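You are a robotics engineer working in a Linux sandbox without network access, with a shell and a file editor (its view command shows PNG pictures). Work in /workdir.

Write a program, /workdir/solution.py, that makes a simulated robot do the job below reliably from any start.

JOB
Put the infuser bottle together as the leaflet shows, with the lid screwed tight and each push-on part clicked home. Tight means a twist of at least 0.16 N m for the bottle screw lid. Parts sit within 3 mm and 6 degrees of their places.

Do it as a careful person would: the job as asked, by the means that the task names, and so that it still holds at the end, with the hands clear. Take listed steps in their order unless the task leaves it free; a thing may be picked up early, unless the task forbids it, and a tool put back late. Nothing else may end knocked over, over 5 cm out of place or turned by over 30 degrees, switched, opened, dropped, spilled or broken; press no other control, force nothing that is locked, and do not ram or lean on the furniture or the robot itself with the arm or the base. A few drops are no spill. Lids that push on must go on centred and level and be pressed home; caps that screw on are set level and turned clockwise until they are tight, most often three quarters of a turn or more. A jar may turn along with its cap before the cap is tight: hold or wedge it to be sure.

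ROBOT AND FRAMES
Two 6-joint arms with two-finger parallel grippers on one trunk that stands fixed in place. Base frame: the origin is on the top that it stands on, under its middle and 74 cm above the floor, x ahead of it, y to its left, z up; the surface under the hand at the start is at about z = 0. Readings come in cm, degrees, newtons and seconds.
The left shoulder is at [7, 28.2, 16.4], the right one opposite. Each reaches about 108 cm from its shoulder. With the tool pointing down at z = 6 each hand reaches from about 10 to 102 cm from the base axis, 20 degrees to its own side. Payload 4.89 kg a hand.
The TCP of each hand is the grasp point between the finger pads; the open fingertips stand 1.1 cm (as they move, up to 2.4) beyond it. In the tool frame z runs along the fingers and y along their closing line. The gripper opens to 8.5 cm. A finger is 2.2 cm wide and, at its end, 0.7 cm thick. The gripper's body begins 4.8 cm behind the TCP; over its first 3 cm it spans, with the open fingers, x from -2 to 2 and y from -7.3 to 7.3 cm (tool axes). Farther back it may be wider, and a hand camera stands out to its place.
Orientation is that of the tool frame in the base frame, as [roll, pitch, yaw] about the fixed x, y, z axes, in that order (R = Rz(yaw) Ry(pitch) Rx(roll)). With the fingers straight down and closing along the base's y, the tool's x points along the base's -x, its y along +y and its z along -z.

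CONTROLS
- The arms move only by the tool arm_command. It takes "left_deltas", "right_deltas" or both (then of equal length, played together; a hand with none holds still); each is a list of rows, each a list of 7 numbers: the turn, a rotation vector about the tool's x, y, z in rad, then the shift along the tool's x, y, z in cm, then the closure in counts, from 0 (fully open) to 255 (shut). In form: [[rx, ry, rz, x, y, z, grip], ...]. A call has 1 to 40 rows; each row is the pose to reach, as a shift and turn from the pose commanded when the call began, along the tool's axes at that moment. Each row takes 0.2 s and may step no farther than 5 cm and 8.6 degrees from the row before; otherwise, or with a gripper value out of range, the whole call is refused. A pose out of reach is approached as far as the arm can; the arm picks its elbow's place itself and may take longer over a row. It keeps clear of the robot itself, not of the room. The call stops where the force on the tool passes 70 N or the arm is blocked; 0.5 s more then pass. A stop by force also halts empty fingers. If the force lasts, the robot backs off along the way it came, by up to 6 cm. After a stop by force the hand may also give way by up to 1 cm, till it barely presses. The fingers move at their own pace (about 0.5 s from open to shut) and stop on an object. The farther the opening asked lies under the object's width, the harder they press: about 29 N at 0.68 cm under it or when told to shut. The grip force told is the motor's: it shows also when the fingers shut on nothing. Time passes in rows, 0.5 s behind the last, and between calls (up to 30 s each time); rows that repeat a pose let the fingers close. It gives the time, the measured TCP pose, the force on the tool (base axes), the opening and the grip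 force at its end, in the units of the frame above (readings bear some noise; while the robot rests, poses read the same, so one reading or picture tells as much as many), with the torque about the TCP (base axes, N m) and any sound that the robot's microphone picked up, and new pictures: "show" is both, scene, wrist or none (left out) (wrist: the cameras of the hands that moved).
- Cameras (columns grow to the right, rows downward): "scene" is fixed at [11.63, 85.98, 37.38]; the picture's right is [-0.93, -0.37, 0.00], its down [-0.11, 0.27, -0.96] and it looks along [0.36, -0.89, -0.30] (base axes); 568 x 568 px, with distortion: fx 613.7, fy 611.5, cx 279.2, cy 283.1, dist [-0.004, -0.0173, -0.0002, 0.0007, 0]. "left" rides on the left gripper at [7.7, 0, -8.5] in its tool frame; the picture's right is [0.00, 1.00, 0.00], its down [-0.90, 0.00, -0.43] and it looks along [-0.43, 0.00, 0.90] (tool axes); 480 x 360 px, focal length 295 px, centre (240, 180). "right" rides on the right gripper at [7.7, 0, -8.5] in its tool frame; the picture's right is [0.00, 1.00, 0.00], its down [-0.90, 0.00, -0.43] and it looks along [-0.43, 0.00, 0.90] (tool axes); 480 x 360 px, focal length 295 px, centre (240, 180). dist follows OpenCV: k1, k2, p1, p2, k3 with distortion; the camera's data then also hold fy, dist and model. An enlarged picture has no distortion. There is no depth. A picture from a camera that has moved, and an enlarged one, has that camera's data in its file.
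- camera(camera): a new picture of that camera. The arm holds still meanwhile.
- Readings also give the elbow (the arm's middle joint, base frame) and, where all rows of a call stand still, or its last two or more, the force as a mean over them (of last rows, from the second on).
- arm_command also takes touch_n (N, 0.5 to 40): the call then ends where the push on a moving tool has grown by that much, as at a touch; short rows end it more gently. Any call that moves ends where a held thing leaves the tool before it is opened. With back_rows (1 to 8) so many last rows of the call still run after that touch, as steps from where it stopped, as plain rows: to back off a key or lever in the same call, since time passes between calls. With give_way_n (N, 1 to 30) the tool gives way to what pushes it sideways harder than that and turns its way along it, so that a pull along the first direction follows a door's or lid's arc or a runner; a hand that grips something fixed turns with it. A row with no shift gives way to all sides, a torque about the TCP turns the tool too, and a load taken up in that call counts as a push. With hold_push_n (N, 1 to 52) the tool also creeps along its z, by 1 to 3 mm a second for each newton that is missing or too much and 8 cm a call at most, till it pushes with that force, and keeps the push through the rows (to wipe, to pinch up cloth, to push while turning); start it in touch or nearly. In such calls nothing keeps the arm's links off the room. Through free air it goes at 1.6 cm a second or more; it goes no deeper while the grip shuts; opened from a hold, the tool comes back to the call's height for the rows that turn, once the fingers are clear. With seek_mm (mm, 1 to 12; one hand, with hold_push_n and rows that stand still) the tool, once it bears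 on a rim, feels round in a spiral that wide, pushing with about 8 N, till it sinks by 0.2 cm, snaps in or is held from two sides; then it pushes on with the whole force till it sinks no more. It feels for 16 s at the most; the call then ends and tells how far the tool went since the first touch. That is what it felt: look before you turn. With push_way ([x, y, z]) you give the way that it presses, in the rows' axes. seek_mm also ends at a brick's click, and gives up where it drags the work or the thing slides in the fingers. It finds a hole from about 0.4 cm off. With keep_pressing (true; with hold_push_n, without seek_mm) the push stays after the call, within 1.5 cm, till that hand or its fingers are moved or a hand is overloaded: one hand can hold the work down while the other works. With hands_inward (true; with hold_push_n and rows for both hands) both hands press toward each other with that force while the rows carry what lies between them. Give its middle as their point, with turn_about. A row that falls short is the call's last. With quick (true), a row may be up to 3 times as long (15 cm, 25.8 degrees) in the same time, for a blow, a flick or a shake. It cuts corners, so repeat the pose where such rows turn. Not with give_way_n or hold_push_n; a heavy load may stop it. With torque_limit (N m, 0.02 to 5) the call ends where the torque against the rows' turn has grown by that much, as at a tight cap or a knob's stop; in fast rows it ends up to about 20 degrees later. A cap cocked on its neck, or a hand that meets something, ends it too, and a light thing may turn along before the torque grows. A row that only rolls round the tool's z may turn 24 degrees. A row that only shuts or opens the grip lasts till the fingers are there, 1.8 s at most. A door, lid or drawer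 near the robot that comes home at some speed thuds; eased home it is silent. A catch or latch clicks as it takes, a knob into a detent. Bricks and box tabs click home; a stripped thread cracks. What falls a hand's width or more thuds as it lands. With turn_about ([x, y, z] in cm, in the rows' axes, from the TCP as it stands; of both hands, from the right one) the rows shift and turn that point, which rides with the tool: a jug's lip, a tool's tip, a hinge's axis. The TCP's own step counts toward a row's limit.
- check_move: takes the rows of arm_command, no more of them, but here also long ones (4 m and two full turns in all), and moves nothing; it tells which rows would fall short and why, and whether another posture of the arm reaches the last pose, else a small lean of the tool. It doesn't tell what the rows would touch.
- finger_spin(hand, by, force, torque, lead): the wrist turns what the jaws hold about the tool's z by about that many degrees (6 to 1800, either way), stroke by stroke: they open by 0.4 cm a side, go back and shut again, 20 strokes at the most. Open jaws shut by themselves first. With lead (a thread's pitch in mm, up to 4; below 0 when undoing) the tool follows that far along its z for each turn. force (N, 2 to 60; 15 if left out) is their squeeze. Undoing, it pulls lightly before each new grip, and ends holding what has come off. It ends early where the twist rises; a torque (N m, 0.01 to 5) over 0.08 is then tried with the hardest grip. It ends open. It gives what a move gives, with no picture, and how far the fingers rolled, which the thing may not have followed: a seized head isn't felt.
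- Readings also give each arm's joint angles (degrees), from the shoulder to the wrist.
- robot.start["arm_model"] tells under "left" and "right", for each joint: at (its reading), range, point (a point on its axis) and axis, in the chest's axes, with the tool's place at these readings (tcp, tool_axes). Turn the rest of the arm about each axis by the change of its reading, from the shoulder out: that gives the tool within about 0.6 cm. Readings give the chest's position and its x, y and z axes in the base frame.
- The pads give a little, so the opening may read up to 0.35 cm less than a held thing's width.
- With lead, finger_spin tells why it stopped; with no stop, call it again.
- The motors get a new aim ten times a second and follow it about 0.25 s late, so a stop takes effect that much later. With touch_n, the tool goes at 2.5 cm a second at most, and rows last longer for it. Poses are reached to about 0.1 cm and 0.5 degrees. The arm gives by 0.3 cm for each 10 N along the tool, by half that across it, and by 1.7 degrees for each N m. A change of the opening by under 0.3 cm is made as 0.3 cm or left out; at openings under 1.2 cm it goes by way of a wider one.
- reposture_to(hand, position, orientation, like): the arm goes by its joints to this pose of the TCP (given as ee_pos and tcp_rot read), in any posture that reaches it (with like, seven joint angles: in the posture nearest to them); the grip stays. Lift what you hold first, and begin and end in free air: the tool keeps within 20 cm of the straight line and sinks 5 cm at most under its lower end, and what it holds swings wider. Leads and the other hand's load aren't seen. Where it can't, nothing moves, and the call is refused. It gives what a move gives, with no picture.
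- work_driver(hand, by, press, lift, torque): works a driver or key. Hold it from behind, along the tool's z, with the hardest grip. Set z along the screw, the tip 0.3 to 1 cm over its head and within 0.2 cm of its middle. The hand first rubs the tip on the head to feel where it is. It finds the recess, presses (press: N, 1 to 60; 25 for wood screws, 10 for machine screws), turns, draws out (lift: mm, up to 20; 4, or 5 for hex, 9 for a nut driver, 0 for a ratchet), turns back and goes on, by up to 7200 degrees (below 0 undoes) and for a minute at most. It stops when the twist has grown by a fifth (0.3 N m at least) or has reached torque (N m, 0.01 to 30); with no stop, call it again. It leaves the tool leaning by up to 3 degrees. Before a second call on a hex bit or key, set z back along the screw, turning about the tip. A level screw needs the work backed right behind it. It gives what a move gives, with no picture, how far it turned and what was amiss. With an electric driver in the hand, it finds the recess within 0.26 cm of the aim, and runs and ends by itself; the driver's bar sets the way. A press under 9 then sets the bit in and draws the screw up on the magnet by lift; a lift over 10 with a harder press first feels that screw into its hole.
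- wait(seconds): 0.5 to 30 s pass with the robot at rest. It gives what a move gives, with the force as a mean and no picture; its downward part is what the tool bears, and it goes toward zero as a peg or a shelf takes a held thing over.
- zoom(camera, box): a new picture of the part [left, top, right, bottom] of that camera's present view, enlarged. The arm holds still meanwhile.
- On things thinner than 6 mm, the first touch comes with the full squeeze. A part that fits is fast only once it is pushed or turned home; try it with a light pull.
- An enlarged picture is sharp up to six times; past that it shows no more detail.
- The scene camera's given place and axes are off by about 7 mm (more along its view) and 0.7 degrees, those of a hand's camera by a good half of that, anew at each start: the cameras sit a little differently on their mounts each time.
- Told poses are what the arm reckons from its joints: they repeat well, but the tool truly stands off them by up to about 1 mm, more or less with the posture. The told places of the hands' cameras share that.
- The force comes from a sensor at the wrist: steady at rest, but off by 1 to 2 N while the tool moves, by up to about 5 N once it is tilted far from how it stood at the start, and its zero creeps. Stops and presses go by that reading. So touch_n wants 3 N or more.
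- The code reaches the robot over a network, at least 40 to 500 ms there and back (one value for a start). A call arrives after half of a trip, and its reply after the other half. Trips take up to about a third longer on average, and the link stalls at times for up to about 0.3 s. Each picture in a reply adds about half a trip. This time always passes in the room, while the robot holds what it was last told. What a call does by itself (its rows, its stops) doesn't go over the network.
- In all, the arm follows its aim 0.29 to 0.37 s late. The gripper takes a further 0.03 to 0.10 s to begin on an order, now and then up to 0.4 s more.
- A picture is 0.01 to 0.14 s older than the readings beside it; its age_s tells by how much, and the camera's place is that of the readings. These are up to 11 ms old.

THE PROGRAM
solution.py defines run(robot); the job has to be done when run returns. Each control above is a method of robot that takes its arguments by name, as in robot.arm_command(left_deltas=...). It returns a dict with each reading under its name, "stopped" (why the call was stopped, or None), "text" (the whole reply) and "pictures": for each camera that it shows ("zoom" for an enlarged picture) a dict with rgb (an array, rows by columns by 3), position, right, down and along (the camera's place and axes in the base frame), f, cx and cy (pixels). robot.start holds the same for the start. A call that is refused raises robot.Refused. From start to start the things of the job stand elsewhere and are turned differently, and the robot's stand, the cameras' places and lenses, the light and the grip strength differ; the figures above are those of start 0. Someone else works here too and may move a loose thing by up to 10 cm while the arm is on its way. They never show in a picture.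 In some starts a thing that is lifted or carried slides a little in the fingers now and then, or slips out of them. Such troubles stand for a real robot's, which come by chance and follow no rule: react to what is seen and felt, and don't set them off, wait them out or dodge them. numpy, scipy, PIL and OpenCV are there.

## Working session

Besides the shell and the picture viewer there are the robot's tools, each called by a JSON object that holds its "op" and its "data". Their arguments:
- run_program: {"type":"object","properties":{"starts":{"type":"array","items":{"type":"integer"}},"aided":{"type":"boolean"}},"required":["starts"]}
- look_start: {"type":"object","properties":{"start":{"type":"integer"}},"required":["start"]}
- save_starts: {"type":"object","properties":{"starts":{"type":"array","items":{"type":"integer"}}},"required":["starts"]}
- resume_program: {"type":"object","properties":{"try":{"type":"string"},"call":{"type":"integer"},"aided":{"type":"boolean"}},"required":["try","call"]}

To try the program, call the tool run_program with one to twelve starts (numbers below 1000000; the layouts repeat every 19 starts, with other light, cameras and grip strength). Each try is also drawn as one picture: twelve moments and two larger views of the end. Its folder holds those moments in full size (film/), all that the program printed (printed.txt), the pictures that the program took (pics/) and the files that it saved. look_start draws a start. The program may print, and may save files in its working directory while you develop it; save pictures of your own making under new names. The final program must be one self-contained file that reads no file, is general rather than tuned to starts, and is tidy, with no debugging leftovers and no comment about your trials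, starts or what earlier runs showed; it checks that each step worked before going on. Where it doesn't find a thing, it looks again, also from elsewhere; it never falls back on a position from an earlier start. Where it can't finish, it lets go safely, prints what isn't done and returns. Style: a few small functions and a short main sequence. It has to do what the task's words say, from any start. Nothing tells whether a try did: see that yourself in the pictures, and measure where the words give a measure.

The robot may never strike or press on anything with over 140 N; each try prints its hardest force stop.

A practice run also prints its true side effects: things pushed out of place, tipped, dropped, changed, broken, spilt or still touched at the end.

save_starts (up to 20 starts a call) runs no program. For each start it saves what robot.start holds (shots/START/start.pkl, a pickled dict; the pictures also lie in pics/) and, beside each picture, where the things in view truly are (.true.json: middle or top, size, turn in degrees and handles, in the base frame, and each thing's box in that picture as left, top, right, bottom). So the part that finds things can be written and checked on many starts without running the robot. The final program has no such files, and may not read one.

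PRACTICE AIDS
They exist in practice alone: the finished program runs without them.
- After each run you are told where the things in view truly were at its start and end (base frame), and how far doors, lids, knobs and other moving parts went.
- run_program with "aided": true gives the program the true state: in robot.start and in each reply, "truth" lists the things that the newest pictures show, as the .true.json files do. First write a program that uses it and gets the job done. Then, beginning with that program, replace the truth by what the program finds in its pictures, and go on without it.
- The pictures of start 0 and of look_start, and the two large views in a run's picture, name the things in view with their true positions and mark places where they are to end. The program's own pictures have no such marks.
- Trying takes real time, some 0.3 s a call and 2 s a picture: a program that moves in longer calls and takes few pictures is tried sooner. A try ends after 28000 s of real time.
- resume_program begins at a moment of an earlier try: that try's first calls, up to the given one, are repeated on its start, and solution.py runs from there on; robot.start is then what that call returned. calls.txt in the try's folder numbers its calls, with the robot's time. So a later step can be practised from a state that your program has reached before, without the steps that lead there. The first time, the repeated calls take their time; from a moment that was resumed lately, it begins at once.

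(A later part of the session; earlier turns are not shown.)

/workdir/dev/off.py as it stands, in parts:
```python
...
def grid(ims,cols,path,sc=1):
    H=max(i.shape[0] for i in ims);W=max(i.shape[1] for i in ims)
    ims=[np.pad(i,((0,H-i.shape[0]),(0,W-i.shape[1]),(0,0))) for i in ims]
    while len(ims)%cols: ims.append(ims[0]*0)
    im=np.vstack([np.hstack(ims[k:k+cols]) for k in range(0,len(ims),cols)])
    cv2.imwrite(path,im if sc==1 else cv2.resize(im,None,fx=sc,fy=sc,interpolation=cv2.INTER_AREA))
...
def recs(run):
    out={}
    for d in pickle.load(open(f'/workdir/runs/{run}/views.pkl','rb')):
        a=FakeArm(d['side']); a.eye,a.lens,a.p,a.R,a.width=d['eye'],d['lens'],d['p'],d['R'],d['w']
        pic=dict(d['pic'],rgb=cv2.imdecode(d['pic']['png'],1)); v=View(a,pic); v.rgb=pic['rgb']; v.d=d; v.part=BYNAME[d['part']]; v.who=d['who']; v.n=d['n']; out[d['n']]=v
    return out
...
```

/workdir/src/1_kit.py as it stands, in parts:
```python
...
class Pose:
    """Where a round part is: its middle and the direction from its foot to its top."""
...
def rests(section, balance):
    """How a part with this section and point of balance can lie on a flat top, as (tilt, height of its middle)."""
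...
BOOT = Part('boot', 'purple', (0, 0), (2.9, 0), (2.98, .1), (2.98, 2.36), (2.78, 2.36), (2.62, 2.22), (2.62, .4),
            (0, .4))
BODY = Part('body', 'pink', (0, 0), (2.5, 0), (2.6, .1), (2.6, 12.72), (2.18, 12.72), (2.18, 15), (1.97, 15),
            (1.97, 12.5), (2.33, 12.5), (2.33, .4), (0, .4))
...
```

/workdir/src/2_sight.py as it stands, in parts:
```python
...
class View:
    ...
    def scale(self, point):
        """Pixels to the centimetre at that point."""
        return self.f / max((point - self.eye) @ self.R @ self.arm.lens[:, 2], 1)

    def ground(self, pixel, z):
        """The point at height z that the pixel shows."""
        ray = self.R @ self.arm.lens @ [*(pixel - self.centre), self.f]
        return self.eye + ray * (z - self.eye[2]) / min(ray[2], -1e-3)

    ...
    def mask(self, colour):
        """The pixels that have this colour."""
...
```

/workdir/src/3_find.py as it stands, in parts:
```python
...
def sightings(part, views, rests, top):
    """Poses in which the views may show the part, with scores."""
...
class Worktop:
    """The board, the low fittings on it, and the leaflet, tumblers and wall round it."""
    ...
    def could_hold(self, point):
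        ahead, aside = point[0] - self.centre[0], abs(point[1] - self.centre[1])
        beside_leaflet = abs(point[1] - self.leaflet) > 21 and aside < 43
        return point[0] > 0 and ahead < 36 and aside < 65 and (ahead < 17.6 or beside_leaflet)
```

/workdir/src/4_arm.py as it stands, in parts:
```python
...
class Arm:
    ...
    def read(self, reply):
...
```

{"op": "run_program", "data": {"starts": [40,56,44,39,48,41,45,51,54,42,43,49], "aided": true}}

```text
start 40: the program ran to its end; ended at 1705 s after 1119 calls; force stops 0; side effects: none; picture: runs/035_start40/film.png
truly, at the start (base frame, cm): grip sleeve middle [28.4, 21.4, 3.4], turned -37.0 degrees; carry loop middle [19.0, 32.2, 2.0], turned -90.0 degrees; infuser basket middle [49.0, 32.7, 2.0], turned -85.0 degrees; ice stick middle [40.3, 14.1, 4.8], turned 61.0 degrees; seal ring middle [19.0, -8.0, 2.0], turned -90.0 degrees; bottle body middle [39.2, 22.6, 3.5], turned 163.0 degrees; ice stick stopper middle [30.4, -19.8, 1.9], turned 143.0 degrees; strainer middle [27.5, -8.0, 2.6], turned -90.0 degrees; bottle screw lid middle [38.8, 7.5, 3.3], turned 59.0 degrees; spout cap middle [40.3, -5.4, 2.1], turned 171.0 degrees; yellow stock tumbler middle [58.5, 50.5, 4.5], turned 90.0 degrees; bottle leaflet middle [54.8, 4.0, 13.3], turned -90.0 degrees; blue stock tumbler middle [48.5, 57.5, 4.5], turned 90.0 degrees; green stock tumbler middle [57.0, 59.0, 4.5], turned 90.0 degrees; bottle work board middle [27.5, 4.0, 1.1], turned -90.0 degrees; bottle boot middle [23.5, 4.0, 2.1], turned -90.0 degrees
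truly, at the end (base frame, cm): carry loop middle [22.6, 2.9, 14.4], turned -134.0 degrees; infuser basket middle [23.6, 4.0, 12.7], turned 60.0 degrees; bottle body middle [23.6, 4.0, 8.8], turned 33.0 degrees; bottle screw lid middle [23.6, 4.0, 17.2], turned -27.0 degrees; drinking spout middle [23.6, 4.0, 20.3], turned -167.0 degrees; spout cap middle [23.6, 4.0, 21.0], turned -173.0 degrees; purple stock tumbler middle [58.0, -42.5, 4.5], turned 90.0 degrees; blue stock tumbler middle [48.5, 57.5, 4.5], turned 90.0 degrees; red stock tumbler middle [57.5, -51.0, 4.5], turned 90.0 degrees; yellow stock tumbler middle [58.5, 50.5, 4.5], turned 90.0 degrees; green stock tumbler middle [57.0, 59.0, 4.5], turned 90.0 degrees; bottle leaflet middle [54.8, 4.0, 13.3], turned -90.0 degrees
the carry loop slipped out of the fingers
the stopper slipped out of the fingers
the strainer slipped out of the fingers
the lid slipped out of the fingers
the spout slipped out of the fingers
the bottle is assembled

start 56: the program ran to its end; ended at 1690 s after 1011 calls; force stops 0; side effects: none; picture: runs/035_start56/film.png
truly, at the start (base frame, cm): grip sleeve middle [31.2, 6.1, 3.4], turned 28.0 degrees; carry loop middle [19.0, 22.2, 2.0], turned -90.0 degrees; infuser basket middle [30.3, 38.2, 2.1], turned 0.0 degrees; ice stick middle [39.1, -3.6, 4.8], turned 67.0 degrees; seal ring middle [19.0, -18.0, 2.0], turned -90.0 degrees; bottle body middle [40.3, 6.7, 3.5], turned 121.0 degrees; ice stick stopper middle [37.0, -38.0, 1.9], turned -13.0 degrees; strainer middle [27.5, -18.0, 2.6], turned -90.0 degrees; bottle screw lid middle [35.0, -24.4, 3.3], turned 166.0 degrees; drinking spout middle [21.7, -38.2, 2.3], turned 161.0 degrees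; spout cap middle [35.6, -10.9, 2.1], turned -176.0 degrees; bottle leaflet middle [54.9, -5.0, 13.3], turned -90.0 degrees; purple stock tumbler middle [58.0, -52.5, 4.5], turned 90.0 degrees; red stock tumbler middle [57.5, -61.0, 4.5], turned 90.0 degrees; yellow stock tumbler middle [58.5, 40.5, 4.5], turned 90.0 degrees; bottle work board middle [27.5, -6.0, 1.1], turned -90.0 degrees
truly, at the end (base frame, cm): grip sleeve middle [23.6, -6.1, 5.8], turned 15.0 degrees; carry loop middle [23.7, -7.6, 14.4], turned -89.0 degrees; infuser basket middle [23.7, -6.2, 12.7], turned -108.0 degrees; bottle body middle [23.7, -6.2, 8.8], turned -3.0 degrees; bottle screw lid middle [23.7, -6.2, 17.2], turned -16.0 degrees; drinking spout middle [23.7, -6.2, 20.3], turned 174.0 degrees; spout cap middle [23.7, -6.2, 21.0], turned -159.0 degrees; blue stock tumbler middle [48.5, 47.5, 4.5], turned 90.0 degrees; yellow stock tumbler middle [58.5, 40.5, 4.5], turned 90.0 degrees; green stock tumbler middle [57.0, 49.0, 4.5], turned 90.0 degrees; purple stock tumbler middle [58.0, -52.5, 4.5], turned 90.0 degrees; red stock tumbler middle [57.5, -61.0, 4.5], turned 90.0 degrees; bottle leaflet middle [54.9, -5.0, 13.3], turned -90.0 degrees
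the sleeve slipped out of the fingers
the ice stick slipped out of the fingers
the stopper slipped out of the fingers
the strainer slipped out of the fingers
the cap slipped out of the fingers
the bottle is assembled

start 44: the program ran to its end; ended at 2286 s after 1501 calls; force stops 0; side effects: none; picture: runs/035_start44/film.png
truly, at the start (base frame, cm): grip sleeve middle [43.0, 6.3, 3.4], turned -159.0 degrees; carry loop middle [24.0, 32.2, 2.0], turned -90.0 degrees; infuser basket middle [42.0, 33.0, 5.8], turned 7.0 degrees; ice stick middle [43.9, 18.6, 4.8], turned -143.0 degrees; seal ring middle [24.0, -8.0, 2.0], turned -90.0 degrees; bottle body middle [38.2, 22.0, 3.5], turned -166.0 degrees; ice stick stopper middle [35.3, -36.3, 0.9], turned -155.0 degrees; strainer middle [32.5, -8.0, 2.6], turned -90.0 degrees; bottle screw lid middle [34.2, -15.2, 3.3], turned -108.0 degrees; drinking spout middle [15.6, 6.7, 1.4], turned 151.0 degrees; spout cap middle [42.7, -14.8, 2.1], turned 166.0 degrees; bottle leaflet middle [58.8, 0.1, 13.3], turned -90.0 degrees; purple stock tumbler middle [63.0, -42.5, 4.5], turned 90.0 degrees; bottle work board middle [32.5, 4.0, 1.1], turned -90.0 degrees; red stock tumbler middle [62.5, -51.0, 4.5], turned 90.0 degrees; bottle boot middle [28.5, 4.0, 2.1], turned -90.0 degrees
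truly, at the end (base frame, cm): grip sleeve middle [28.4, 3.9, 5.8], turned 175.0 degrees; carry loop middle [28.6, 2.3, 14.4], turned -86.0 degrees; infuser basket middle [28.5, 3.8, 12.7], turned -37.0 degrees; ice stick middle [28.6, 3.7, 12.1], turned 180.0 degrees; seal ring middle [28.9, -2.5, 1.2], turned 12.0 degrees; bottle body middle [28.5, 3.9, 8.8], turned 179.0 degrees; strainer middle [28.5, 3.8, 17.9], turned -74.0 degrees; bottle screw lid middle [28.5, 3.9, 17.2], turned 175.0 degrees; drinking spout middle [26.6, 2.3, 20.9], turned 174.0 degrees; spout cap middle [42.7, -14.8, 2.1], turned 166.0 degrees; bottle boot middle [28.5, 3.9, 2.1], turned -91.0 degrees; bottle work board middle [32.5, 4.0, 1.1], turned -90.0 degrees; purple stock tumbler middle [63.0, -42.5, 4.5], turned 90.0 degrees; red stock tumbler middle [62.5, -51.0, 4.5], turned 90.0 degrees; bottle leaflet middle [59.5, 0.2, 13.3], turned -89.0 degrees
the right arm was held up: None
the carry loop slipped out of the fingers
the ice stick slipped out of the fingers
the seal ring slipped out of the fingers
the fingers missed the seal ring
the fingers missed the seal ring
the fingers missed the seal ring
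the fingers missed the seal ring
the fingers missed the seal ring
the fingers missed the seal ring
the lid slipped out of the fingers
the lid has turned in the fingers
the spout slipped out of the fingers
EXC RuntimeError('watchdog')

start 39: the program ran to its end; ended at 2269 s after 1320 calls; force stops 0; side effects: none; picture: runs/035_start39/film.png
truly, at the start (base frame, cm): grip sleeve middle [27.6, 16.0, 3.4], turned 158.0 degrees; carry loop middle [19.0, 27.2, 2.0], turned -90.0 degrees; infuser basket middle [30.7, 43.8, 2.0], turned -168.0 degrees; ice stick middle [40.4, 10.7, 4.8], turned -111.0 degrees; seal ring middle [19.0, -13.0, 2.0], turned -90.0 degrees; bottle body middle [30.7, 0.9, 3.5], turned -131.0 degrees; ice stick stopper middle [37.7, -30.6, 1.9], turned -66.0 degrees; strainer middle [27.5, -13.0, 2.6], turned -90.0 degrees; bottle screw lid middle [36.6, -21.9, 3.3], turned -142.0 degrees; drinking spout middle [9.7, 8.1, 1.0], turned -130.0 degrees; spout cap middle [41.0, -0.4, 2.1], turned 136.0 degrees; bottle leaflet middle [54.2, 0.4, 13.3], turned -91.0 degrees; purple stock tumbler middle [58.0, -47.5, 4.5], turned 90.0 degrees; red stock tumbler middle [57.5, -56.0, 4.5], turned 90.0 degrees; yellow stock tumbler middle [58.5, 45.5, 4.5], turned 90.0 degrees; bottle work board middle [27.5, -1.0, 1.1], turned -90.0 degrees
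truly, at the end (base frame, cm): grip sleeve middle [23.8, -1.2, 5.8], turned 140.0 degrees; carry loop middle [23.8, -2.7, 14.4], turned -92.0 degrees; bottle body middle [23.8, -1.2, 8.8], turned -128.0 degrees; bottle screw lid middle [23.8, -1.2, 17.2], turned -91.0 degrees; drinking spout middle [23.8, -1.2, 20.3], turned -141.0 degrees; spout cap middle [23.8, -1.2, 21.0], turned 127.0 degrees; blue stock tumbler middle [48.5, 52.5, 4.5], turned 90.0 degrees; yellow stock tumbler middle [58.5, 45.5, 4.5], turned 90.0 degrees; purple stock tumbler middle [58.0, -47.5, 4.5], turned 90.0 degrees; green stock tumbler middle [57.0, 54.0, 4.5], turned 90.0 degrees; red stock tumbler middle [57.5, -56.0, 4.5], turned 90.0 degrees
the body does not go in
the sleeve slipped out of the fingers
the ice stick slipped out of the fingers
the stopper slipped out of the fingers
the strainer slipped out of the fingers
the lid slipped out of the fingers
the cap slipped out of the fingers
the bottle is assembled

start 48: the program ran to its end; ended at 2213 s after 1501 calls; force stops 0; side effects: bt spout is still touched; picture: runs/035_start48/film.png
truly, at the start (base frame, cm): grip sleeve middle [32.0, 10.9, 3.4], turned -156.0 degrees; carry loop middle [24.0, 22.2, 2.0], turned -90.0 degrees; infuser basket middle [31.8, 26.9, 5.8], turned -99.0 degrees; ice stick middle [44.7, -0.6, 4.8], turned 112.0 degrees; seal ring middle [24.0, -18.0, 2.0], turned -90.0 degrees; bottle body middle [41.0, 15.0, 8.4], turned -90.0 degrees; ice stick stopper middle [38.6, -33.2, 1.9], turned -101.0 degrees; strainer middle [32.5, -18.0, 2.6], turned -90.0 degrees; bottle screw lid middle [38.4, -1.1, 3.3], turned 70.0 degrees; drinking spout middle [18.8, -21.6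, 2.3], turned 60.0 degrees; spout cap middle [31.5, -26.7, 2.1], turned 47.0 degrees; bottle leaflet middle [59.8, -6.0, 13.3], turned -90.0 degrees; purple stock tumbler middle [63.0, -52.5, 4.5], turned 90.0 degrees; red stock tumbler middle [62.5, -61.0, 4.5], turned 90.0 degrees; yellow stock tumbler middle [63.5, 40.5, 4.5], turned 90.0 degrees; bottle work board middle [32.5, -6.0, 1.1], turned -90.0 degrees
truly, at the end (base frame, cm): grip sleeve middle [28.7, -16.4, 3.9], turned 173.0 degrees; carry loop middle [26.3, -24.6, 3.2], turned 172.0 degrees; infuser basket middle [27.9, -23.0, 3.6], turned 172.0 degrees; ice stick middle [28.0, -22.4, 3.2], turned -7.0 degrees; bottle body middle [28.3, -19.1, 3.8], turned 174.0 degrees; bottle screw lid middle [27.4, -27.4, 3.7], turned 175.0 degrees; drinking spout middle [29.4, 12.0, 3.2], turned 123.0 degrees; spout cap middle [32.2, -26.8, 2.1], turned 45.0 degrees; bottle work board middle [32.5, -6.0, 1.1], turned -90.0 degrees; bottle boot middle [29.1, -12.5, 3.9], turned 173.0 degrees; yellow stock tumbler middle [63.5, 40.5, 4.5], turned 90.0 degrees; bottle leaflet middle [59.8, -6.0, 13.3], turned -90.0 degrees
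the carry loop slipped out of the fingers
the carry loop does not go in
the ice stick slipped out of the fingers
the stopper slipped out of the fingers
the seal ring slipped out of the fingers
the spout slipped out of the fingers
the bottle is not where it was
the bottle is not where it was
the bottle is not where it was
the bottle is not where it was
the bottle is not where it was
EXC RuntimeError('watchdog')

start 41: the program ran to its end; ended at 1427 s after 988 calls; force stops 0; side effects: none; picture: runs/035_start41/film.png
truly, at the start (base frame, cm): grip sleeve middle [20.6, -0.3, 3.4], turned 175.0 degrees; carry loop middle [19.0, 17.2, 2.0], turned -90.0 degrees; infuser basket middle [34.6, 24.3, 5.8], turned -124.0 degrees; ice stick middle [35.5, -10.8, 4.8], turned -114.0 degrees; seal ring middle [19.0, -23.0, 2.0], turned -90.0 degrees; bottle body middle [34.0, 5.3, 3.5], turned 0.0 degrees; ice stick stopper middle [35.4, -37.0, 1.9], turned 18.0 degrees; strainer middle [27.5, -23.0, 2.6], turned -90.0 degrees; bottle screw lid middle [38.6, -20.3, 3.3], turned -180.0 degrees; drinking spout middle [12.7, -23.1, 2.3], turned 66.0 degrees; spout cap middle [32.4, -30.3, 2.1], turned 125.0 degrees; bottle leaflet middle [54.3, -7.2, 13.3], turned -91.0 degrees; purple stock tumbler middle [58.0, -57.5, 4.5], turned 90.0 degrees; bottle work board middle [27.5, -11.0, 1.1], turned -90.0 degrees; red stock tumbler middle [57.5, -66.0, 4.5], turned 90.0 degrees; bottle boot middle [23.5, -11.0, 2.1], turned -90.0 degrees
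truly, at the end (base frame, cm): grip sleeve middle [23.6, -11.0, 5.8], turned 167.0 degrees; carry loop middle [22.8, -12.2, 14.4], turned -127.0 degrees; infuser basket middle [23.7, -11.1, 12.7], turned -178.0 degrees; ice stick middle [24.0, -11.4, 12.1], turned -99.0 degrees; bottle body middle [23.7, -11.0, 8.8], turned 4.0 degrees; bottle screw lid middle [23.7, -11.0, 17.2], turned -11.0 degrees; drinking spout middle [23.7, -11.0, 20.3], turned -178.0 degrees; spout cap middle [23.7, -11.0, 21.0], turned 170.0 degrees; blue stock tumbler middle [48.5, 42.5, 4.5], turned 90.0 degrees; green stock tumbler middle [57.0, 44.0, 4.5], turned 90.0 degrees; yellow stock tumbler middle [58.5, 35.5, 4.5], turned 90.0 degrees; purple stock tumbler middle [58.0, -57.5, 4.5], turned 90.0 degrees; red stock tumbler middle [57.5, -66.0, 4.5], turned 90.0 degrees; bottle leaflet middle [54.4, -7.2, 13.3], turned -91.0 degrees
the sleeve slipped out of the fingers
the basket slipped out of the fingers
the strainer slipped out of the fingers
the seal ring slipped out of the fingers
the cap slipped out of the fingers
the bottle is assembled

start 45: the program ran to its end; ended at 2932 s after 1453 calls; force stops 0; side effects: none; picture: runs/035_start45/film.png
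truly, at the start (base frame, cm): grip sleeve middle [25.3, -20.6, 3.4], turned 101.0 degrees; carry loop middle [19.0, 27.2, 2.0], turned -90.0 degrees; infuser basket middle [30.0, 33.2, 5.8], turned -46.0 degrees; ice stick middle [25.2, 20.1, 4.8], turned 103.0 degrees; seal ring middle [19.0, -13.0, 2.0], turned -90.0 degrees; bottle body middle [38.3, 4.9, 3.5], turned 92.0 degrees; ice stick stopper middle [31.2, -38.6, 1.9], turned 67.0 degrees; strainer middle [27.5, -13.0, 2.6], turned -90.0 degrees; bottle screw lid middle [34.7, -11.2, 3.3], turned 167.0 degrees; drinking spout middle [13.0, -8.4, 2.3], turned 172.0 degrees; spout cap middle [34.0, -23.1, 2.1], turned -132.0 degrees; purple stock tumbler middle [58.0, -47.5, 4.5], turned 90.0 degrees; bottle leaflet middle [54.8, -1.0, 13.3], turned -90.0 degrees; red stock tumbler middle [57.5, -56.0, 4.5], turned 90.0 degrees; bottle work board middle [27.5, -1.0, 1.1], turned -90.0 degrees
truly, at the end (base frame, cm): grip sleeve middle [23.7, -0.6, 5.8], turned 156.0 degrees; carry loop middle [23.7, -2.1, 14.4], turned -90.0 degrees; bottle body middle [23.7, -0.6, 8.8], turned -171.0 degrees; bottle screw lid middle [23.7, -0.6, 17.2], turned 148.0 degrees; drinking spout middle [23.7, -0.6, 20.3], turned 173.0 degrees; spout cap middle [23.7, -0.6, 21.0], turned -108.0 degrees; blue stock tumbler middle [48.5, 52.5, 4.5], turned 90.0 degrees; yellow stock tumbler middle [58.5, 45.5, 4.5], turned 90.0 degrees; purple stock tumbler middle [58.0, -47.5, 4.5], turned 90.0 degrees; green stock tumbler middle [57.0, 54.0, 4.5], turned 90.0 degrees; red stock tumbler middle [57.5, -56.0, 4.5], turned 90.0 degrees
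the carry loop slipped out of the fingers
no hand can get at the carry loop
the ice stick slipped out of the fingers
the strainer slipped out of the fingers
the fingers missed the strainer
the fingers missed the strainer
the lid slipped out of the fingers
the lid does not go in
the cap slipped out of the fingers
the bottle is assembled

start 51: the program ran to its end; ended at 1956 s after 1243 calls; force stops 1, the hardest at 75 N; side effects: none; picture: runs/035_start51/film.png
truly, at the start (base frame, cm): grip sleeve middle [27.8, 2.5, 3.4], turned 88.0 degrees; carry loop middle [24.0, 22.2, 2.0], turned -90.0 degrees; infuser basket middle [40.0, 29.3, 5.8], turned -73.0 degrees; ice stick middle [37.2, -13.7, 4.8], turned -24.0 degrees; seal ring middle [24.0, -18.0, 2.0], turned -90.0 degrees; bottle body middle [43.6, -12.6, 3.5], turned 124.0 degrees; ice stick stopper middle [43.2, -30.5, 1.9], turned 124.0 degrees; strainer middle [32.5, -18.0, 2.6], turned -90.0 degrees; bottle screw lid middle [43.7, -22.9, 3.3], turned -32.0 degrees; drinking spout middle [15.7, -31.5, 1.4], turned -82.0 degrees; spout cap middle [37.4, -21.8, 2.1], turned -90.0 degrees; bottle leaflet middle [59.8, -6.0, 13.3], turned -90.0 degrees; purple stock tumbler middle [63.0, -52.5, 4.5], turned 90.0 degrees; red stock tumbler middle [62.5, -61.0, 4.5], turned 90.0 degrees; bottle work board middle [32.5, -6.0, 1.1], turned -90.0 degrees; bottle boot middle [28.5, -6.0, 2.1], turned -90.0 degrees
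truly, at the end (base frame, cm): grip sleeve middle [25.5, -9.7, 5.8], turned 32.0 degrees; carry loop middle [24.2, -10.4, 14.4], turned -151.0 degrees; infuser basket middle [25.6, -9.8, 12.7], turned -164.0 degrees; ice stick middle [25.4, -9.9, 12.1], turned -75.0 degrees; seal ring middle [25.6, -9.7, 16.9], turned -119.0 degrees; bottle body middle [25.5, -9.7, 8.8], turned 17.0 degrees; strainer middle [25.6, -9.8, 17.9], turned -121.0 degrees; bottle screw lid middle [39.4, -38.5, 3.3], turned 0.0 degrees; drinking spout middle [15.7, -31.5, 1.4], turned -82.0 degrees; spout cap middle [37.4, -21.8, 2.1], turned -90.0 degrees; blue stock tumbler middle [53.5, 47.5, 4.5], turned 90.0 degrees; green stock tumbler middle [62.0, 49.0, 4.5], turned 90.0 degrees; yellow stock tumbler middle [63.5, 40.5, 4.5], turned 90.0 degrees; purple stock tumbler middle [63.0, -52.5, 4.5], turned 90.0 degrees; red stock tumbler middle [62.5, -61.0, 4.5], turned 90.0 degrees; bottle leaflet middle [59.8, -6.0, 13.3], turned -90.0 degrees
the ice stick slipped out of the fingers
the stopper slipped out of the fingers
the seal ring slipped out of the fingers
the lid slipped out of the fingers
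the right arm was held up: stopped in row 2 (right hand): the force on the tool passed its limit at 75 N (the readings are from after the stop); the commanded pose is now the measured one
the bottle could not be held
the bottle could not be held
the bottle could not be held
the bottle could not be held
the lid could not be fitted; not done: lid, spout, cap

start 54: the program ran to its end; ended at 1118 s after 783 calls; force stops 0; side effects: none; picture: runs/035_start54/film.png
truly, at the start (base frame, cm): grip sleeve middle [32.0, 6.5, 3.4], turned -166.0 degrees; carry loop middle [29.0, 17.2, 2.0], turned -90.0 degrees; infuser basket middle [32.5, 25.6, 5.8], turned 162.0 degrees; ice stick middle [47.0, -21.8, 4.8], turned 49.0 degrees; seal ring middle [29.0, -23.0, 2.0], turned -90.0 degrees; bottle body middle [46.0, 10.0, 8.4], turned -90.0 degrees; ice stick stopper middle [40.6, -48.5, 1.9], turned -151.0 degrees; strainer middle [37.5, -23.0, 2.6], turned -90.0 degrees; bottle screw lid middle [44.4, -32.8, 3.3], turned -72.0 degrees; drinking spout middle [19.6, -22.5, 1.4], turned 73.0 degrees; spout cap middle [47.5, -4.9, 2.1], turned -50.0 degrees; purple stock tumbler middle [68.0, -57.5, 4.5], turned 90.0 degrees; bottle leaflet middle [64.8, -12.6, 13.3], turned -90.0 degrees; red stock tumbler middle [67.5, -66.0, 4.5], turned 90.0 degrees; yellow stock tumbler middle [68.5, 35.5, 4.5], turned 90.0 degrees; bottle work board middle [37.5, -11.0, 1.1], turned -90.0 degrees
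truly, at the end (base frame, cm): grip sleeve middle [33.6, -11.1, 5.8], turned 40.0 degrees; carry loop middle [33.7, -12.6, 14.4], turned -88.0 degrees; infuser basket middle [33.7, -11.1, 12.7], turned -7.0 degrees; ice stick middle [33.7, -11.1, 12.1], turned 56.0 degrees; seal ring middle [33.7, -11.1, 16.9], turned -72.0 degrees; bottle body middle [33.6, -11.1, 8.8], turned -120.0 degrees; strainer middle [33.7, -11.1, 17.9], turned -76.0 degrees; bottle screw lid middle [42.7, -32.6, 3.3], turned -37.0 degrees; drinking spout middle [19.6, -22.5, 1.4], turned 73.0 degrees; spout cap middle [47.5, -4.9, 2.1], turned -50.0 degrees; blue stock tumbler middle [58.5, 42.5, 4.5], turned 90.0 degrees; green stock tumbler middle [67.0, 44.0, 4.5], turned 90.0 degrees; yellow stock tumbler middle [68.5, 35.5, 4.5], turned 90.0 degrees; bottle leaflet middle [64.8, -12.6, 13.3], turned -90.0 degrees; purple stock tumbler middle [68.0, -57.5, 4.5], turned 90.0 degrees; bottle work board middle [37.5, -11.0, 1.1], turned -90.0 degrees
the sleeve slipped out of the fingers
the carry loop slipped out of the fingers
the basket slipped out of the fingers
the lid slipped out of the fingers
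the right arm has no clear way back
the right arm has no clear way back
the right arm has no clear way back
the right arm has no clear way back
the right arm has no clear way back
the right arm has no clear way back
the right arm has no clear way back
the right arm has no clear way back
the right arm has no clear way back
the right arm has no clear way back
the right arm has no clear way back
the right arm has no clear way back
the lid could not be fitted; not done: lid, spout, cap
the right arm has no clear way back

start 42: the program ran to its end; ended at 2328 s after 1223 calls; force stops 0; side effects: none; picture: runs/035_start42/film.png
truly, at the start (base frame, cm): grip sleeve middle [32.9, 26.5, 3.4], turned -81.0 degrees; carry loop middle [24.0, 32.2, 2.0], turned -90.0 degrees; infuser basket middle [44.4, 29.4, 5.8], turned 116.0 degrees; ice stick middle [39.6, -1.1, 4.8], turned -165.0 degrees; seal ring middle [24.0, -8.0, 2.0], turned -90.0 degrees; bottle body middle [43.4, 11.2, 3.5], turned -18.0 degrees; ice stick stopper middle [38.5, -27.9, 1.9], turned -142.0 degrees; strainer middle [32.5, -8.0, 2.6], turned -90.0 degrees; bottle screw lid middle [43.0, -13.0, 3.3], turned 165.0 degrees; drinking spout middle [24.1, -25.4, 2.3], turned -156.0 degrees; spout cap middle [30.2, -13.4, 2.1], turned 147.0 degrees; purple stock tumbler middle [63.0, -42.5, 4.5], turned 90.0 degrees; red stock tumbler middle [62.5, -51.0, 4.5], turned 90.0 degrees; bottle leaflet middle [59.8, 4.0, 13.3], turned -90.0 degrees; yellow stock tumbler middle [63.5, 50.5, 4.5], turned 90.0 degrees; blue stock tumbler middle [53.5, 57.5, 4.5], turned 90.0 degrees
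truly, at the end (base frame, cm): grip sleeve middle [28.8, 3.8, 5.8], turned -123.0 degrees; carry loop middle [28.7, 2.4, 14.4], turned -94.0 degrees; infuser basket middle [28.7, 3.8, 12.7], turned 72.0 degrees; bottle body middle [28.8, 3.8, 8.8], turned 93.0 degrees; bottle screw lid middle [28.8, 3.8, 17.2], turned 12.0 degrees; drinking spout middle [28.8, 3.8, 20.3], turned -119.0 degrees; spout cap middle [28.8, 3.8, 21.0], turned 162.0 degrees; blue stock tumbler middle [53.5, 57.5, 4.5], turned 90.0 degrees; purple stock tumbler middle [63.0, -42.5, 4.5], turned 90.0 degrees; red stock tumbler middle [62.5, -51.0, 4.5], turned 90.0 degrees; yellow stock tumbler middle [63.5, 50.5, 4.5], turned 90.0 degrees; green stock tumbler middle [62.0, 59.0, 4.5], turned 90.0 degrees
the body slipped out of the fingers
the body does not go in
the stopper slipped out of the fingers
the strainer slipped out of the fingers
the seal ring slipped out of the fingers
the lid slipped out of the fingers
the spout slipped out of the fingers
the bottle is assembled

start 43: the program ran to its end; ended at 2600 s after 1498 calls; force stops 0; side effects: bt boot tipped; picture: runs/035_start43/film.png
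truly, at the start (base frame, cm): grip sleeve middle [29.6, 11.9, 3.4], turned 113.0 degrees; carry loop middle [24.0, 22.2, 2.0], turned -90.0 degrees; infuser basket middle [43.2, 26.1, 5.8], turned -121.0 degrees; ice stick middle [35.0, -6.6, 4.8], turned -21.0 degrees; seal ring middle [24.0, -18.0, 2.0], turned -90.0 degrees; bottle body middle [39.4, 14.6, 3.5], turned -124.0 degrees; strainer middle [32.5, -18.0, 2.6], turned -90.0 degrees; bottle screw lid middle [42.5, -10.5, 3.3], turned 65.0 degrees; drinking spout middle [27.1, -35.9, 2.3], turned -110.0 degrees; spout cap middle [29.1, -12.5, 2.1], turned 172.0 degrees; bottle leaflet middle [59.0, -3.5, 13.3], turned -91.0 degrees; purple stock tumbler middle [63.0, -52.5, 4.5], turned 90.0 degrees; red stock tumbler middle [62.5, -61.0, 4.5], turned 90.0 degrees; yellow stock tumbler middle [63.5, 40.5, 4.5], turned 90.0 degrees; bottle work board middle [32.5, -6.0, 1.1], turned -90.0 degrees; bottle boot middle [28.5, -6.0, 2.1], turned -90.0 degrees
truly, at the end (base frame, cm): grip sleeve middle [13.6, 0.2, 3.5], turned -82.0 degrees; carry loop middle [7.6, -5.8, 2.4], turned -53.0 degrees; infuser basket middle [8.2, -3.7, 3.0], turned 125.0 degrees; bottle body middle [11.4, -1.4, 3.4], turned 98.0 degrees; bottle screw lid middle [4.6, -6.3, 2.9], turned -50.0 degrees; drinking spout middle [35.5, 9.0, 2.3], turned -151.0 degrees; spout cap middle [29.1, -12.5, 2.1], turned 172.0 degrees; blue stock tumbler middle [53.5, 47.5, 4.5], turned 90.0 degrees; green stock tumbler middle [62.0, 49.0, 4.5], turned 90.0 degrees; yellow stock tumbler middle [63.5, 40.5, 4.5], turned 90.0 degrees; purple stock tumbler middle [63.0, -52.5, 4.5], turned 90.0 degrees; red stock tumbler middle [62.5, -61.0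, 4.5], turned 90.0 degrees
the sleeve slipped out of the fingers
the carry loop slipped out of the fingers
the stopper slipped out of the fingers
the seal ring slipped out of the fingers
the lid slipped out of the fingers
the bottle is not where it was
the bottle is not where it was
the bottle is not where it was
the bottle is not where it was
the bottle is not where it was
the bottle is not where it was
the bottle is not where it was
the spout could not be fitted; not done: spout, cap

start 49: the program ran to its end; ended at 118 s after 98 calls; force stops 0; side effects: none; picture: runs/035_start49/film.png
truly, at the start (base frame, cm): grip sleeve middle [48.7, -4.1, 3.4], turned -178.0 degrees; carry loop middle [29.0, 32.2, 2.0], turned -90.0 degrees; infuser basket middle [45.5, 34.5, 5.8], turned 38.0 degrees; ice stick middle [52.1, -11.3, 4.8], turned 20.0 degrees; seal ring middle [29.0, -8.0, 2.0], turned -90.0 degrees; bottle body middle [32.5, 12.8, 3.5], turned 141.0 degrees; ice stick stopper middle [49.4, -20.9, 1.9], turned -174.0 degrees; strainer middle [37.5, -8.0, 2.6], turned -90.0 degrees; bottle screw lid middle [50.0, 6.2, 3.3], turned 62.0 degrees; drinking spout middle [26.9, -13.3, 2.3], turned -46.0 degrees; spout cap middle [35.5, -14.8, 2.1], turned 105.0 degrees; bottle leaflet middle [64.8, 4.0, 13.3], turned -90.0 degrees; purple stock tumbler middle [68.0, -42.5, 4.5], turned 90.0 degrees; bottle work board middle [37.5, 4.0, 1.1], turned -90.0 degrees; bottle boot middle [33.5, 4.0, 2.1], turned -90.0 degrees; red stock tumbler middle [67.5, -51.0, 4.5], turned 90.0 degrees
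truly, at the end (base frame, cm): grip sleeve middle [48.7, -4.1, 3.4], turned -178.0 degrees; carry loop middle [29.0, 32.2, 2.0], turned -90.0 degrees; infuser basket middle [45.5, 34.5, 5.8], turned 38.0 degrees; ice stick middle [52.1, -11.3, 4.8], turned 20.0 degrees; seal ring middle [29.0, -8.0, 2.0], turned -90.0 degrees; bottle body middle [32.5, 12.8, 3.5], turned 141.0 degrees; ice stick stopper middle [49.4, -20.9, 1.9], turned -174.0 degrees; strainer middle [37.5, -8.0, 2.6], turned -90.0 degrees; bottle screw lid middle [50.0, 6.2, 3.3], turned 62.0 degrees; drinking spout middle [26.9, -13.3, 2.3], turned -46.0 degrees; spout cap middle [35.5, -14.8, 2.1], turned 105.0 degrees; blue stock tumbler middle [58.5, 57.5, 4.5], turned 90.0 degrees; purple stock tumbler middle [68.0, -42.5, 4.5], turned 90.0 degrees; red stock tumbler middle [67.5, -51.0, 4.5], turned 90.0 degrees; yellow stock tumbler middle [68.5, 50.5, 4.5], turned 90.0 degrees; green stock tumbler middle [67.0, 59.0, 4.5], turned 90.0 degrees
the body is not to be seen; not done: body, sleeve, carry loop, basket, ice stick, stopper, strainer, seal ring, lid, spout, cap
```

```bash
cd /workdir; cp -r src /tmp/src_035; for d in runs/035_*; do echo "== $d $(tail -1 $d/log.txt)"; grep -h "RESULT\|STICK\|blocked" $d/log.txt | cut -c1-110; done; grep -v "check:" runs/035_start49/log.txt | cut -c1-200 | head -20
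```

```text
== runs/035_start39 [1320 2269s] END cpu 353
[404 719s] RESULT ok sleeve 115 calls
[643 1102s] STICK off 0.15 true [0. 0.]
[765 1330s] RESULT ok stopper 122 calls
[866 1484s] RESULT ok strainer 101 calls
[1136 1975s] RESULT ok lid 224 calls
[1318 2265s] RESULT ok cap 99 calls
== runs/035_start40 [1119 1704s] END cpu 262
[317 476s] RESULT ok carry loop 120 calls
[484 717s] STICK off 0.20 true [0.1 0. ]
[616 930s] RESULT ok stopper 132 calls
[724 1098s] RESULT ok strainer 108 calls
[923 1420s] RESULT ok lid 151 calls
[1076 1653s] RESULT ok spout 153 calls
== runs/035_start41 [988 1427s] END cpu 279
[251 408s] RESULT ok sleeve 111 calls
[408 633s] RESULT ok basket 109 calls
[458 695s] STICK off 0.35 true [-0.1 -0.4]
[612 911s] RESULT ok strainer 101 calls
[743 1066s] RESULT ok seal ring 131 calls
[986 1424s] RESULT ok cap 101 calls
== runs/035_start42 [1223 2328s] END cpu 343
[565 1051s] STICK off 0.08 true [ 0.  -0.1]
[693 1315s] RESULT ok stopper 128 calls
[788 1495s] RESULT ok strainer 95 calls
[897 1689s] RESULT ok seal ring 109 calls
[1082 2085s] RESULT ok lid 185 calls
[1185 2266s] RESULT ok spout 103 calls
== runs/035_start43 [1498 2600s] END cpu 455
[279 508s] RESULT ok sleeve 132 calls
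[392 699s] RESULT ok carry loop 113 calls
[490 841s] STICK off 0.09 true [0.1 0. ]
[615 1071s] RESULT ok stopper 125 calls
[782 1339s] RESULT ok seal ring 126 calls
[933 1634s] RESULT ok lid 151 calls
[1496 2593s] RESULT FAIL spout 563 calls the spout could not be fitted
== runs/035_start44 [1501 2286s]   END cpu 515
[387 586s] RESULT ok carry loop 194 calls
[537 798s] STICK off 0.29 true [ 0.1 -0.1]
[537 798s] RESULT ok ice stick 106 calls
[1073 1639s] RESULT FAIL seal ring 413 calls the seal ring could not be fitted
[1357 2100s] RESULT ok lid 284 calls
== runs/035_start45 [1453 2932s] END cpu 394
[382 729s] RESULT ok carry loop 156 calls
[581 1086s] STICK off 0.10 true [ 0.  -0.1]
[581 1086s] RESULT ok ice stick 151 calls
[858 1612s] RESULT ok strainer 220 calls
[1308 2685s] RESULT ok lid 398 calls
[1451 2928s] RESULT ok cap 103 calls
== runs/035_start48 [1501 2212s]   END cpu 442
[412 616s] RESULT ok carry loop 256 calls
[574 841s] STICK off 0.07 true [-0.1  0. ]
[574 841s] RESULT ok ice stick 114 calls
[776 1169s] RESULT ok stopper 202 calls
[927 1358s] RESULT ok seal ring 111 calls
== runs/035_start49 [98 117s] END cpu 28
== runs/035_start51 [1243 1956s] END cpu 347
[402 587s] STICK off 0.16 true [0.1 0. ]
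[402 587s] RESULT ok ice stick 113 calls
[529 820s] RESULT ok stopper 127 calls
[683 1028s] RESULT ok seal ring 114 calls
[1241 1949s] RESULT FAIL lid 558 calls the lid could not be fitted
== runs/035_start54 [783 1117s] END cpu 303
[245 382s] RESULT ok sleeve 133 calls
[364 552s] RESULT ok carry loop 119 calls
[513 788s] RESULT ok basket 149 calls
[565 844s] STICK off 0.10 true [0. 0.]
[783 1117s] RESULT FAIL lid 76 calls the lid could not be fitted
== runs/035_start56 [1011 1690s] END cpu 276
[260 456s] RESULT ok sleeve 111 calls
[498 840s] STICK off 0.19 true [0. 0.]
[498 840s] RESULT ok ice stick 109 calls
[620 1051s] RESULT ok stopper 122 calls
[743 1254s] RESULT ok strainer 123 calls
[1009 1686s] RESULT ok cap 100 calls
[3 4s]   l {'grip': 8.5, 'gf': 0.1} p [50.8  23.77 26.79] tip 25.67 w 8.52 F [-0.2, -0.1, 0.0] Mz 0.0 j6 6.1  
[18 18s]   r {'grip': 8.5, 'gf': 0.1} p [ 43.97 -41.98  30.03] tip 28.91 w 8.52 F [0.6, 0.0, 0.6] Mz -0.01 j6 -20.7  
[32 30s]  handle -89.0 true -90.0
[32 30s] = identify boot [33.46  3.96  1.88] tilt 1.1 err [-0.04 -0.04 -0.22] true tilt 0 -> True
[32 30s] = identify body none true [32.5, 12.8, 3.5] tilt 90 -> False
[32 30s] > search body
[33 51s]    l {'grip': 8.5, 'gf': 0.0} p [43.99 42.02 29.97] tip 28.85 w 8.52 F [-0.7, -0.1, 0.3] Mz 0.03 j6 -20.8  
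[48 65s]    r {'grip': 8.5, 'gf': 0.1} p [ 44.02 -42.1   30.07] tip 28.95 w 8.52 F [0.1, 0.4, 0.6] Mz -0.01 j6 -20.3  
[62 77s]  = identify body none true [32.5, 12.8, 3.5] tilt 90 -> False
[63 83s]    l {'grip': 8.5, 'gf': 0.0} p [44.06 41.99 30.06] tip 28.94 w 8.52 F [0.8, -0.4, 0.1] Mz 0.0 j6 -20.6  
[81 101s]    r {'grip': 8.5, 'gf': 0.0} p [ 43.99 -41.96  30.07] tip 28.95 w 8.52 F [-0.3, 0.1, -0.1] Mz -0.02 j6 -20.2  
[98 117s]  = identify body none true [32.5, 12.8, 3.5] tilt 90 -> False
[98 117s] END cpu 28
```

View /workdir/runs/035_start49/film.png

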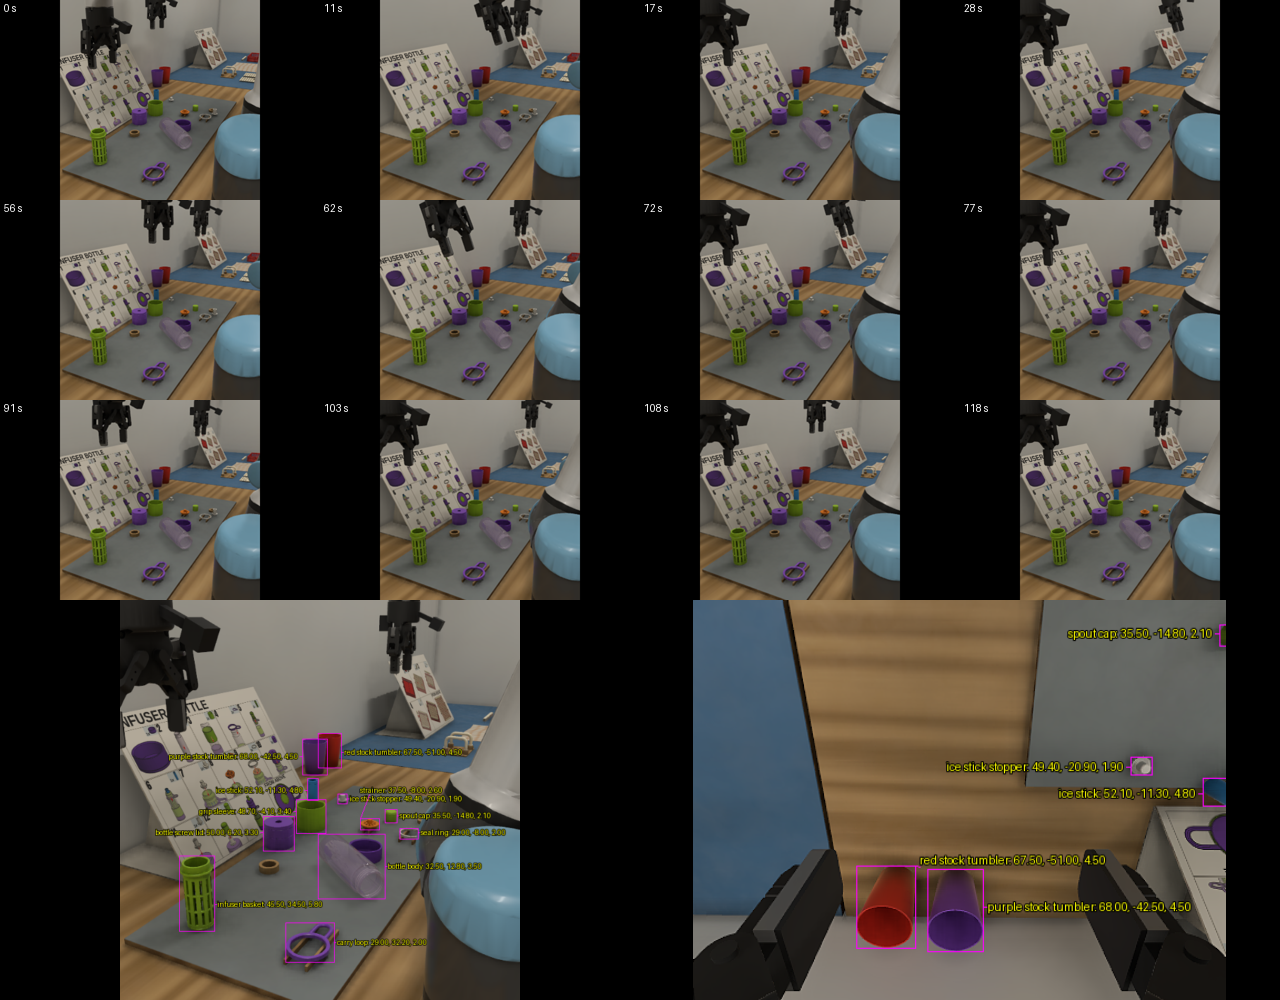

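```bash
cd /workdir && cat > /tmp/a.py <<'E'
exec(open('/workdir/dev/off.py').read())
V=recs('035_start49'); views=[V[n] for n in range(8) if n in V]; print(sorted(V))
top=Worktop(views); print(top.centre,top.leaflet)
ims=[]
for v in views[:4]:
    m=v.mask('pink'); im=v.rgb[...,::-1].copy(); ims+=[im[::-1,::-1],np.uint8(np.dstack([m]*3)*255)[::-1,::-1]]
    _, _, stats, centres = cv2.connectedComponentsWithStats(np.uint8(m))
    for s,c in zip(stats[1:],centres[1:]):
        if s[4]>500: sp=v.ground(c,8.4); sc=v.scale(sp); print(v.n,s,sp,'area %.0f ext %.0f'%(s[4]/sc**2,max(s[2:4])/sc),top.could_hold(sp))
grid(ims,4,'/tmp/v.png',0.6)
BOOT.pose=Pose([33.46,3.96,1.88])
print(sightings(BODY,views,BODY.rests[1:],top))
E
python /tmp/a.py
```

```text
[0, 1, 2, 3, 5, 6, 8, 9, 10, 11, 13, 14, 19, 20, 24]
[37.25  4.  ] 4.0
0 [   0    0  116  111 6217] [32.63 15.05  8.4 ] area 66 ext 12 True
1 [ 153    0  159  113 6121] [32.52 12.04  8.4 ] area 65 ext 16 True
1 [381   0  78  47 697] [29.74 29.21  8.4 ] area 7 ext 8 True
2 [ 165  142  134  104 4543] [31.93 11.85  8.4 ] area 66 ext 16 True
3 [   3  126  134  105 4963] [32.22 14.54  8.4 ] area 71 ext 16 True
[(np.float64(0.13175455690083399), <__main__.Pose object at 0x7fe65711f770>), (np.float64(0.07694351957912976), <__main__.Pose object at 0x7fe65711f2a0>), (np.float64(0.12801914910679402), <__main__.Pose object at 0x7fe65711f310>), (np.float64(0.082464787306122), <__main__.Pose object at 0x7fe65711ee40>), (np.float64(0.058276010171463145), <__main__.Pose object at 0x7fe65711f8c0>), (np.float64(0.016300249333179154), <__main__.Pose object at 0x7fe65711f930>), (np.float64(0.03094416841632761), <__main__.Pose object at 0x7fe65711f3f0>), (np.float64(0.007730940018870531), <__main__.Pose object at 0x7fe65711ef20>), (np.float64(0.004112063845070344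), <__main__.Pose object at 0x7fe65711faf0>), (np.float64(0.007984442197464192), <__main__.Pose object at 0x7fe65711fb60>)]
```

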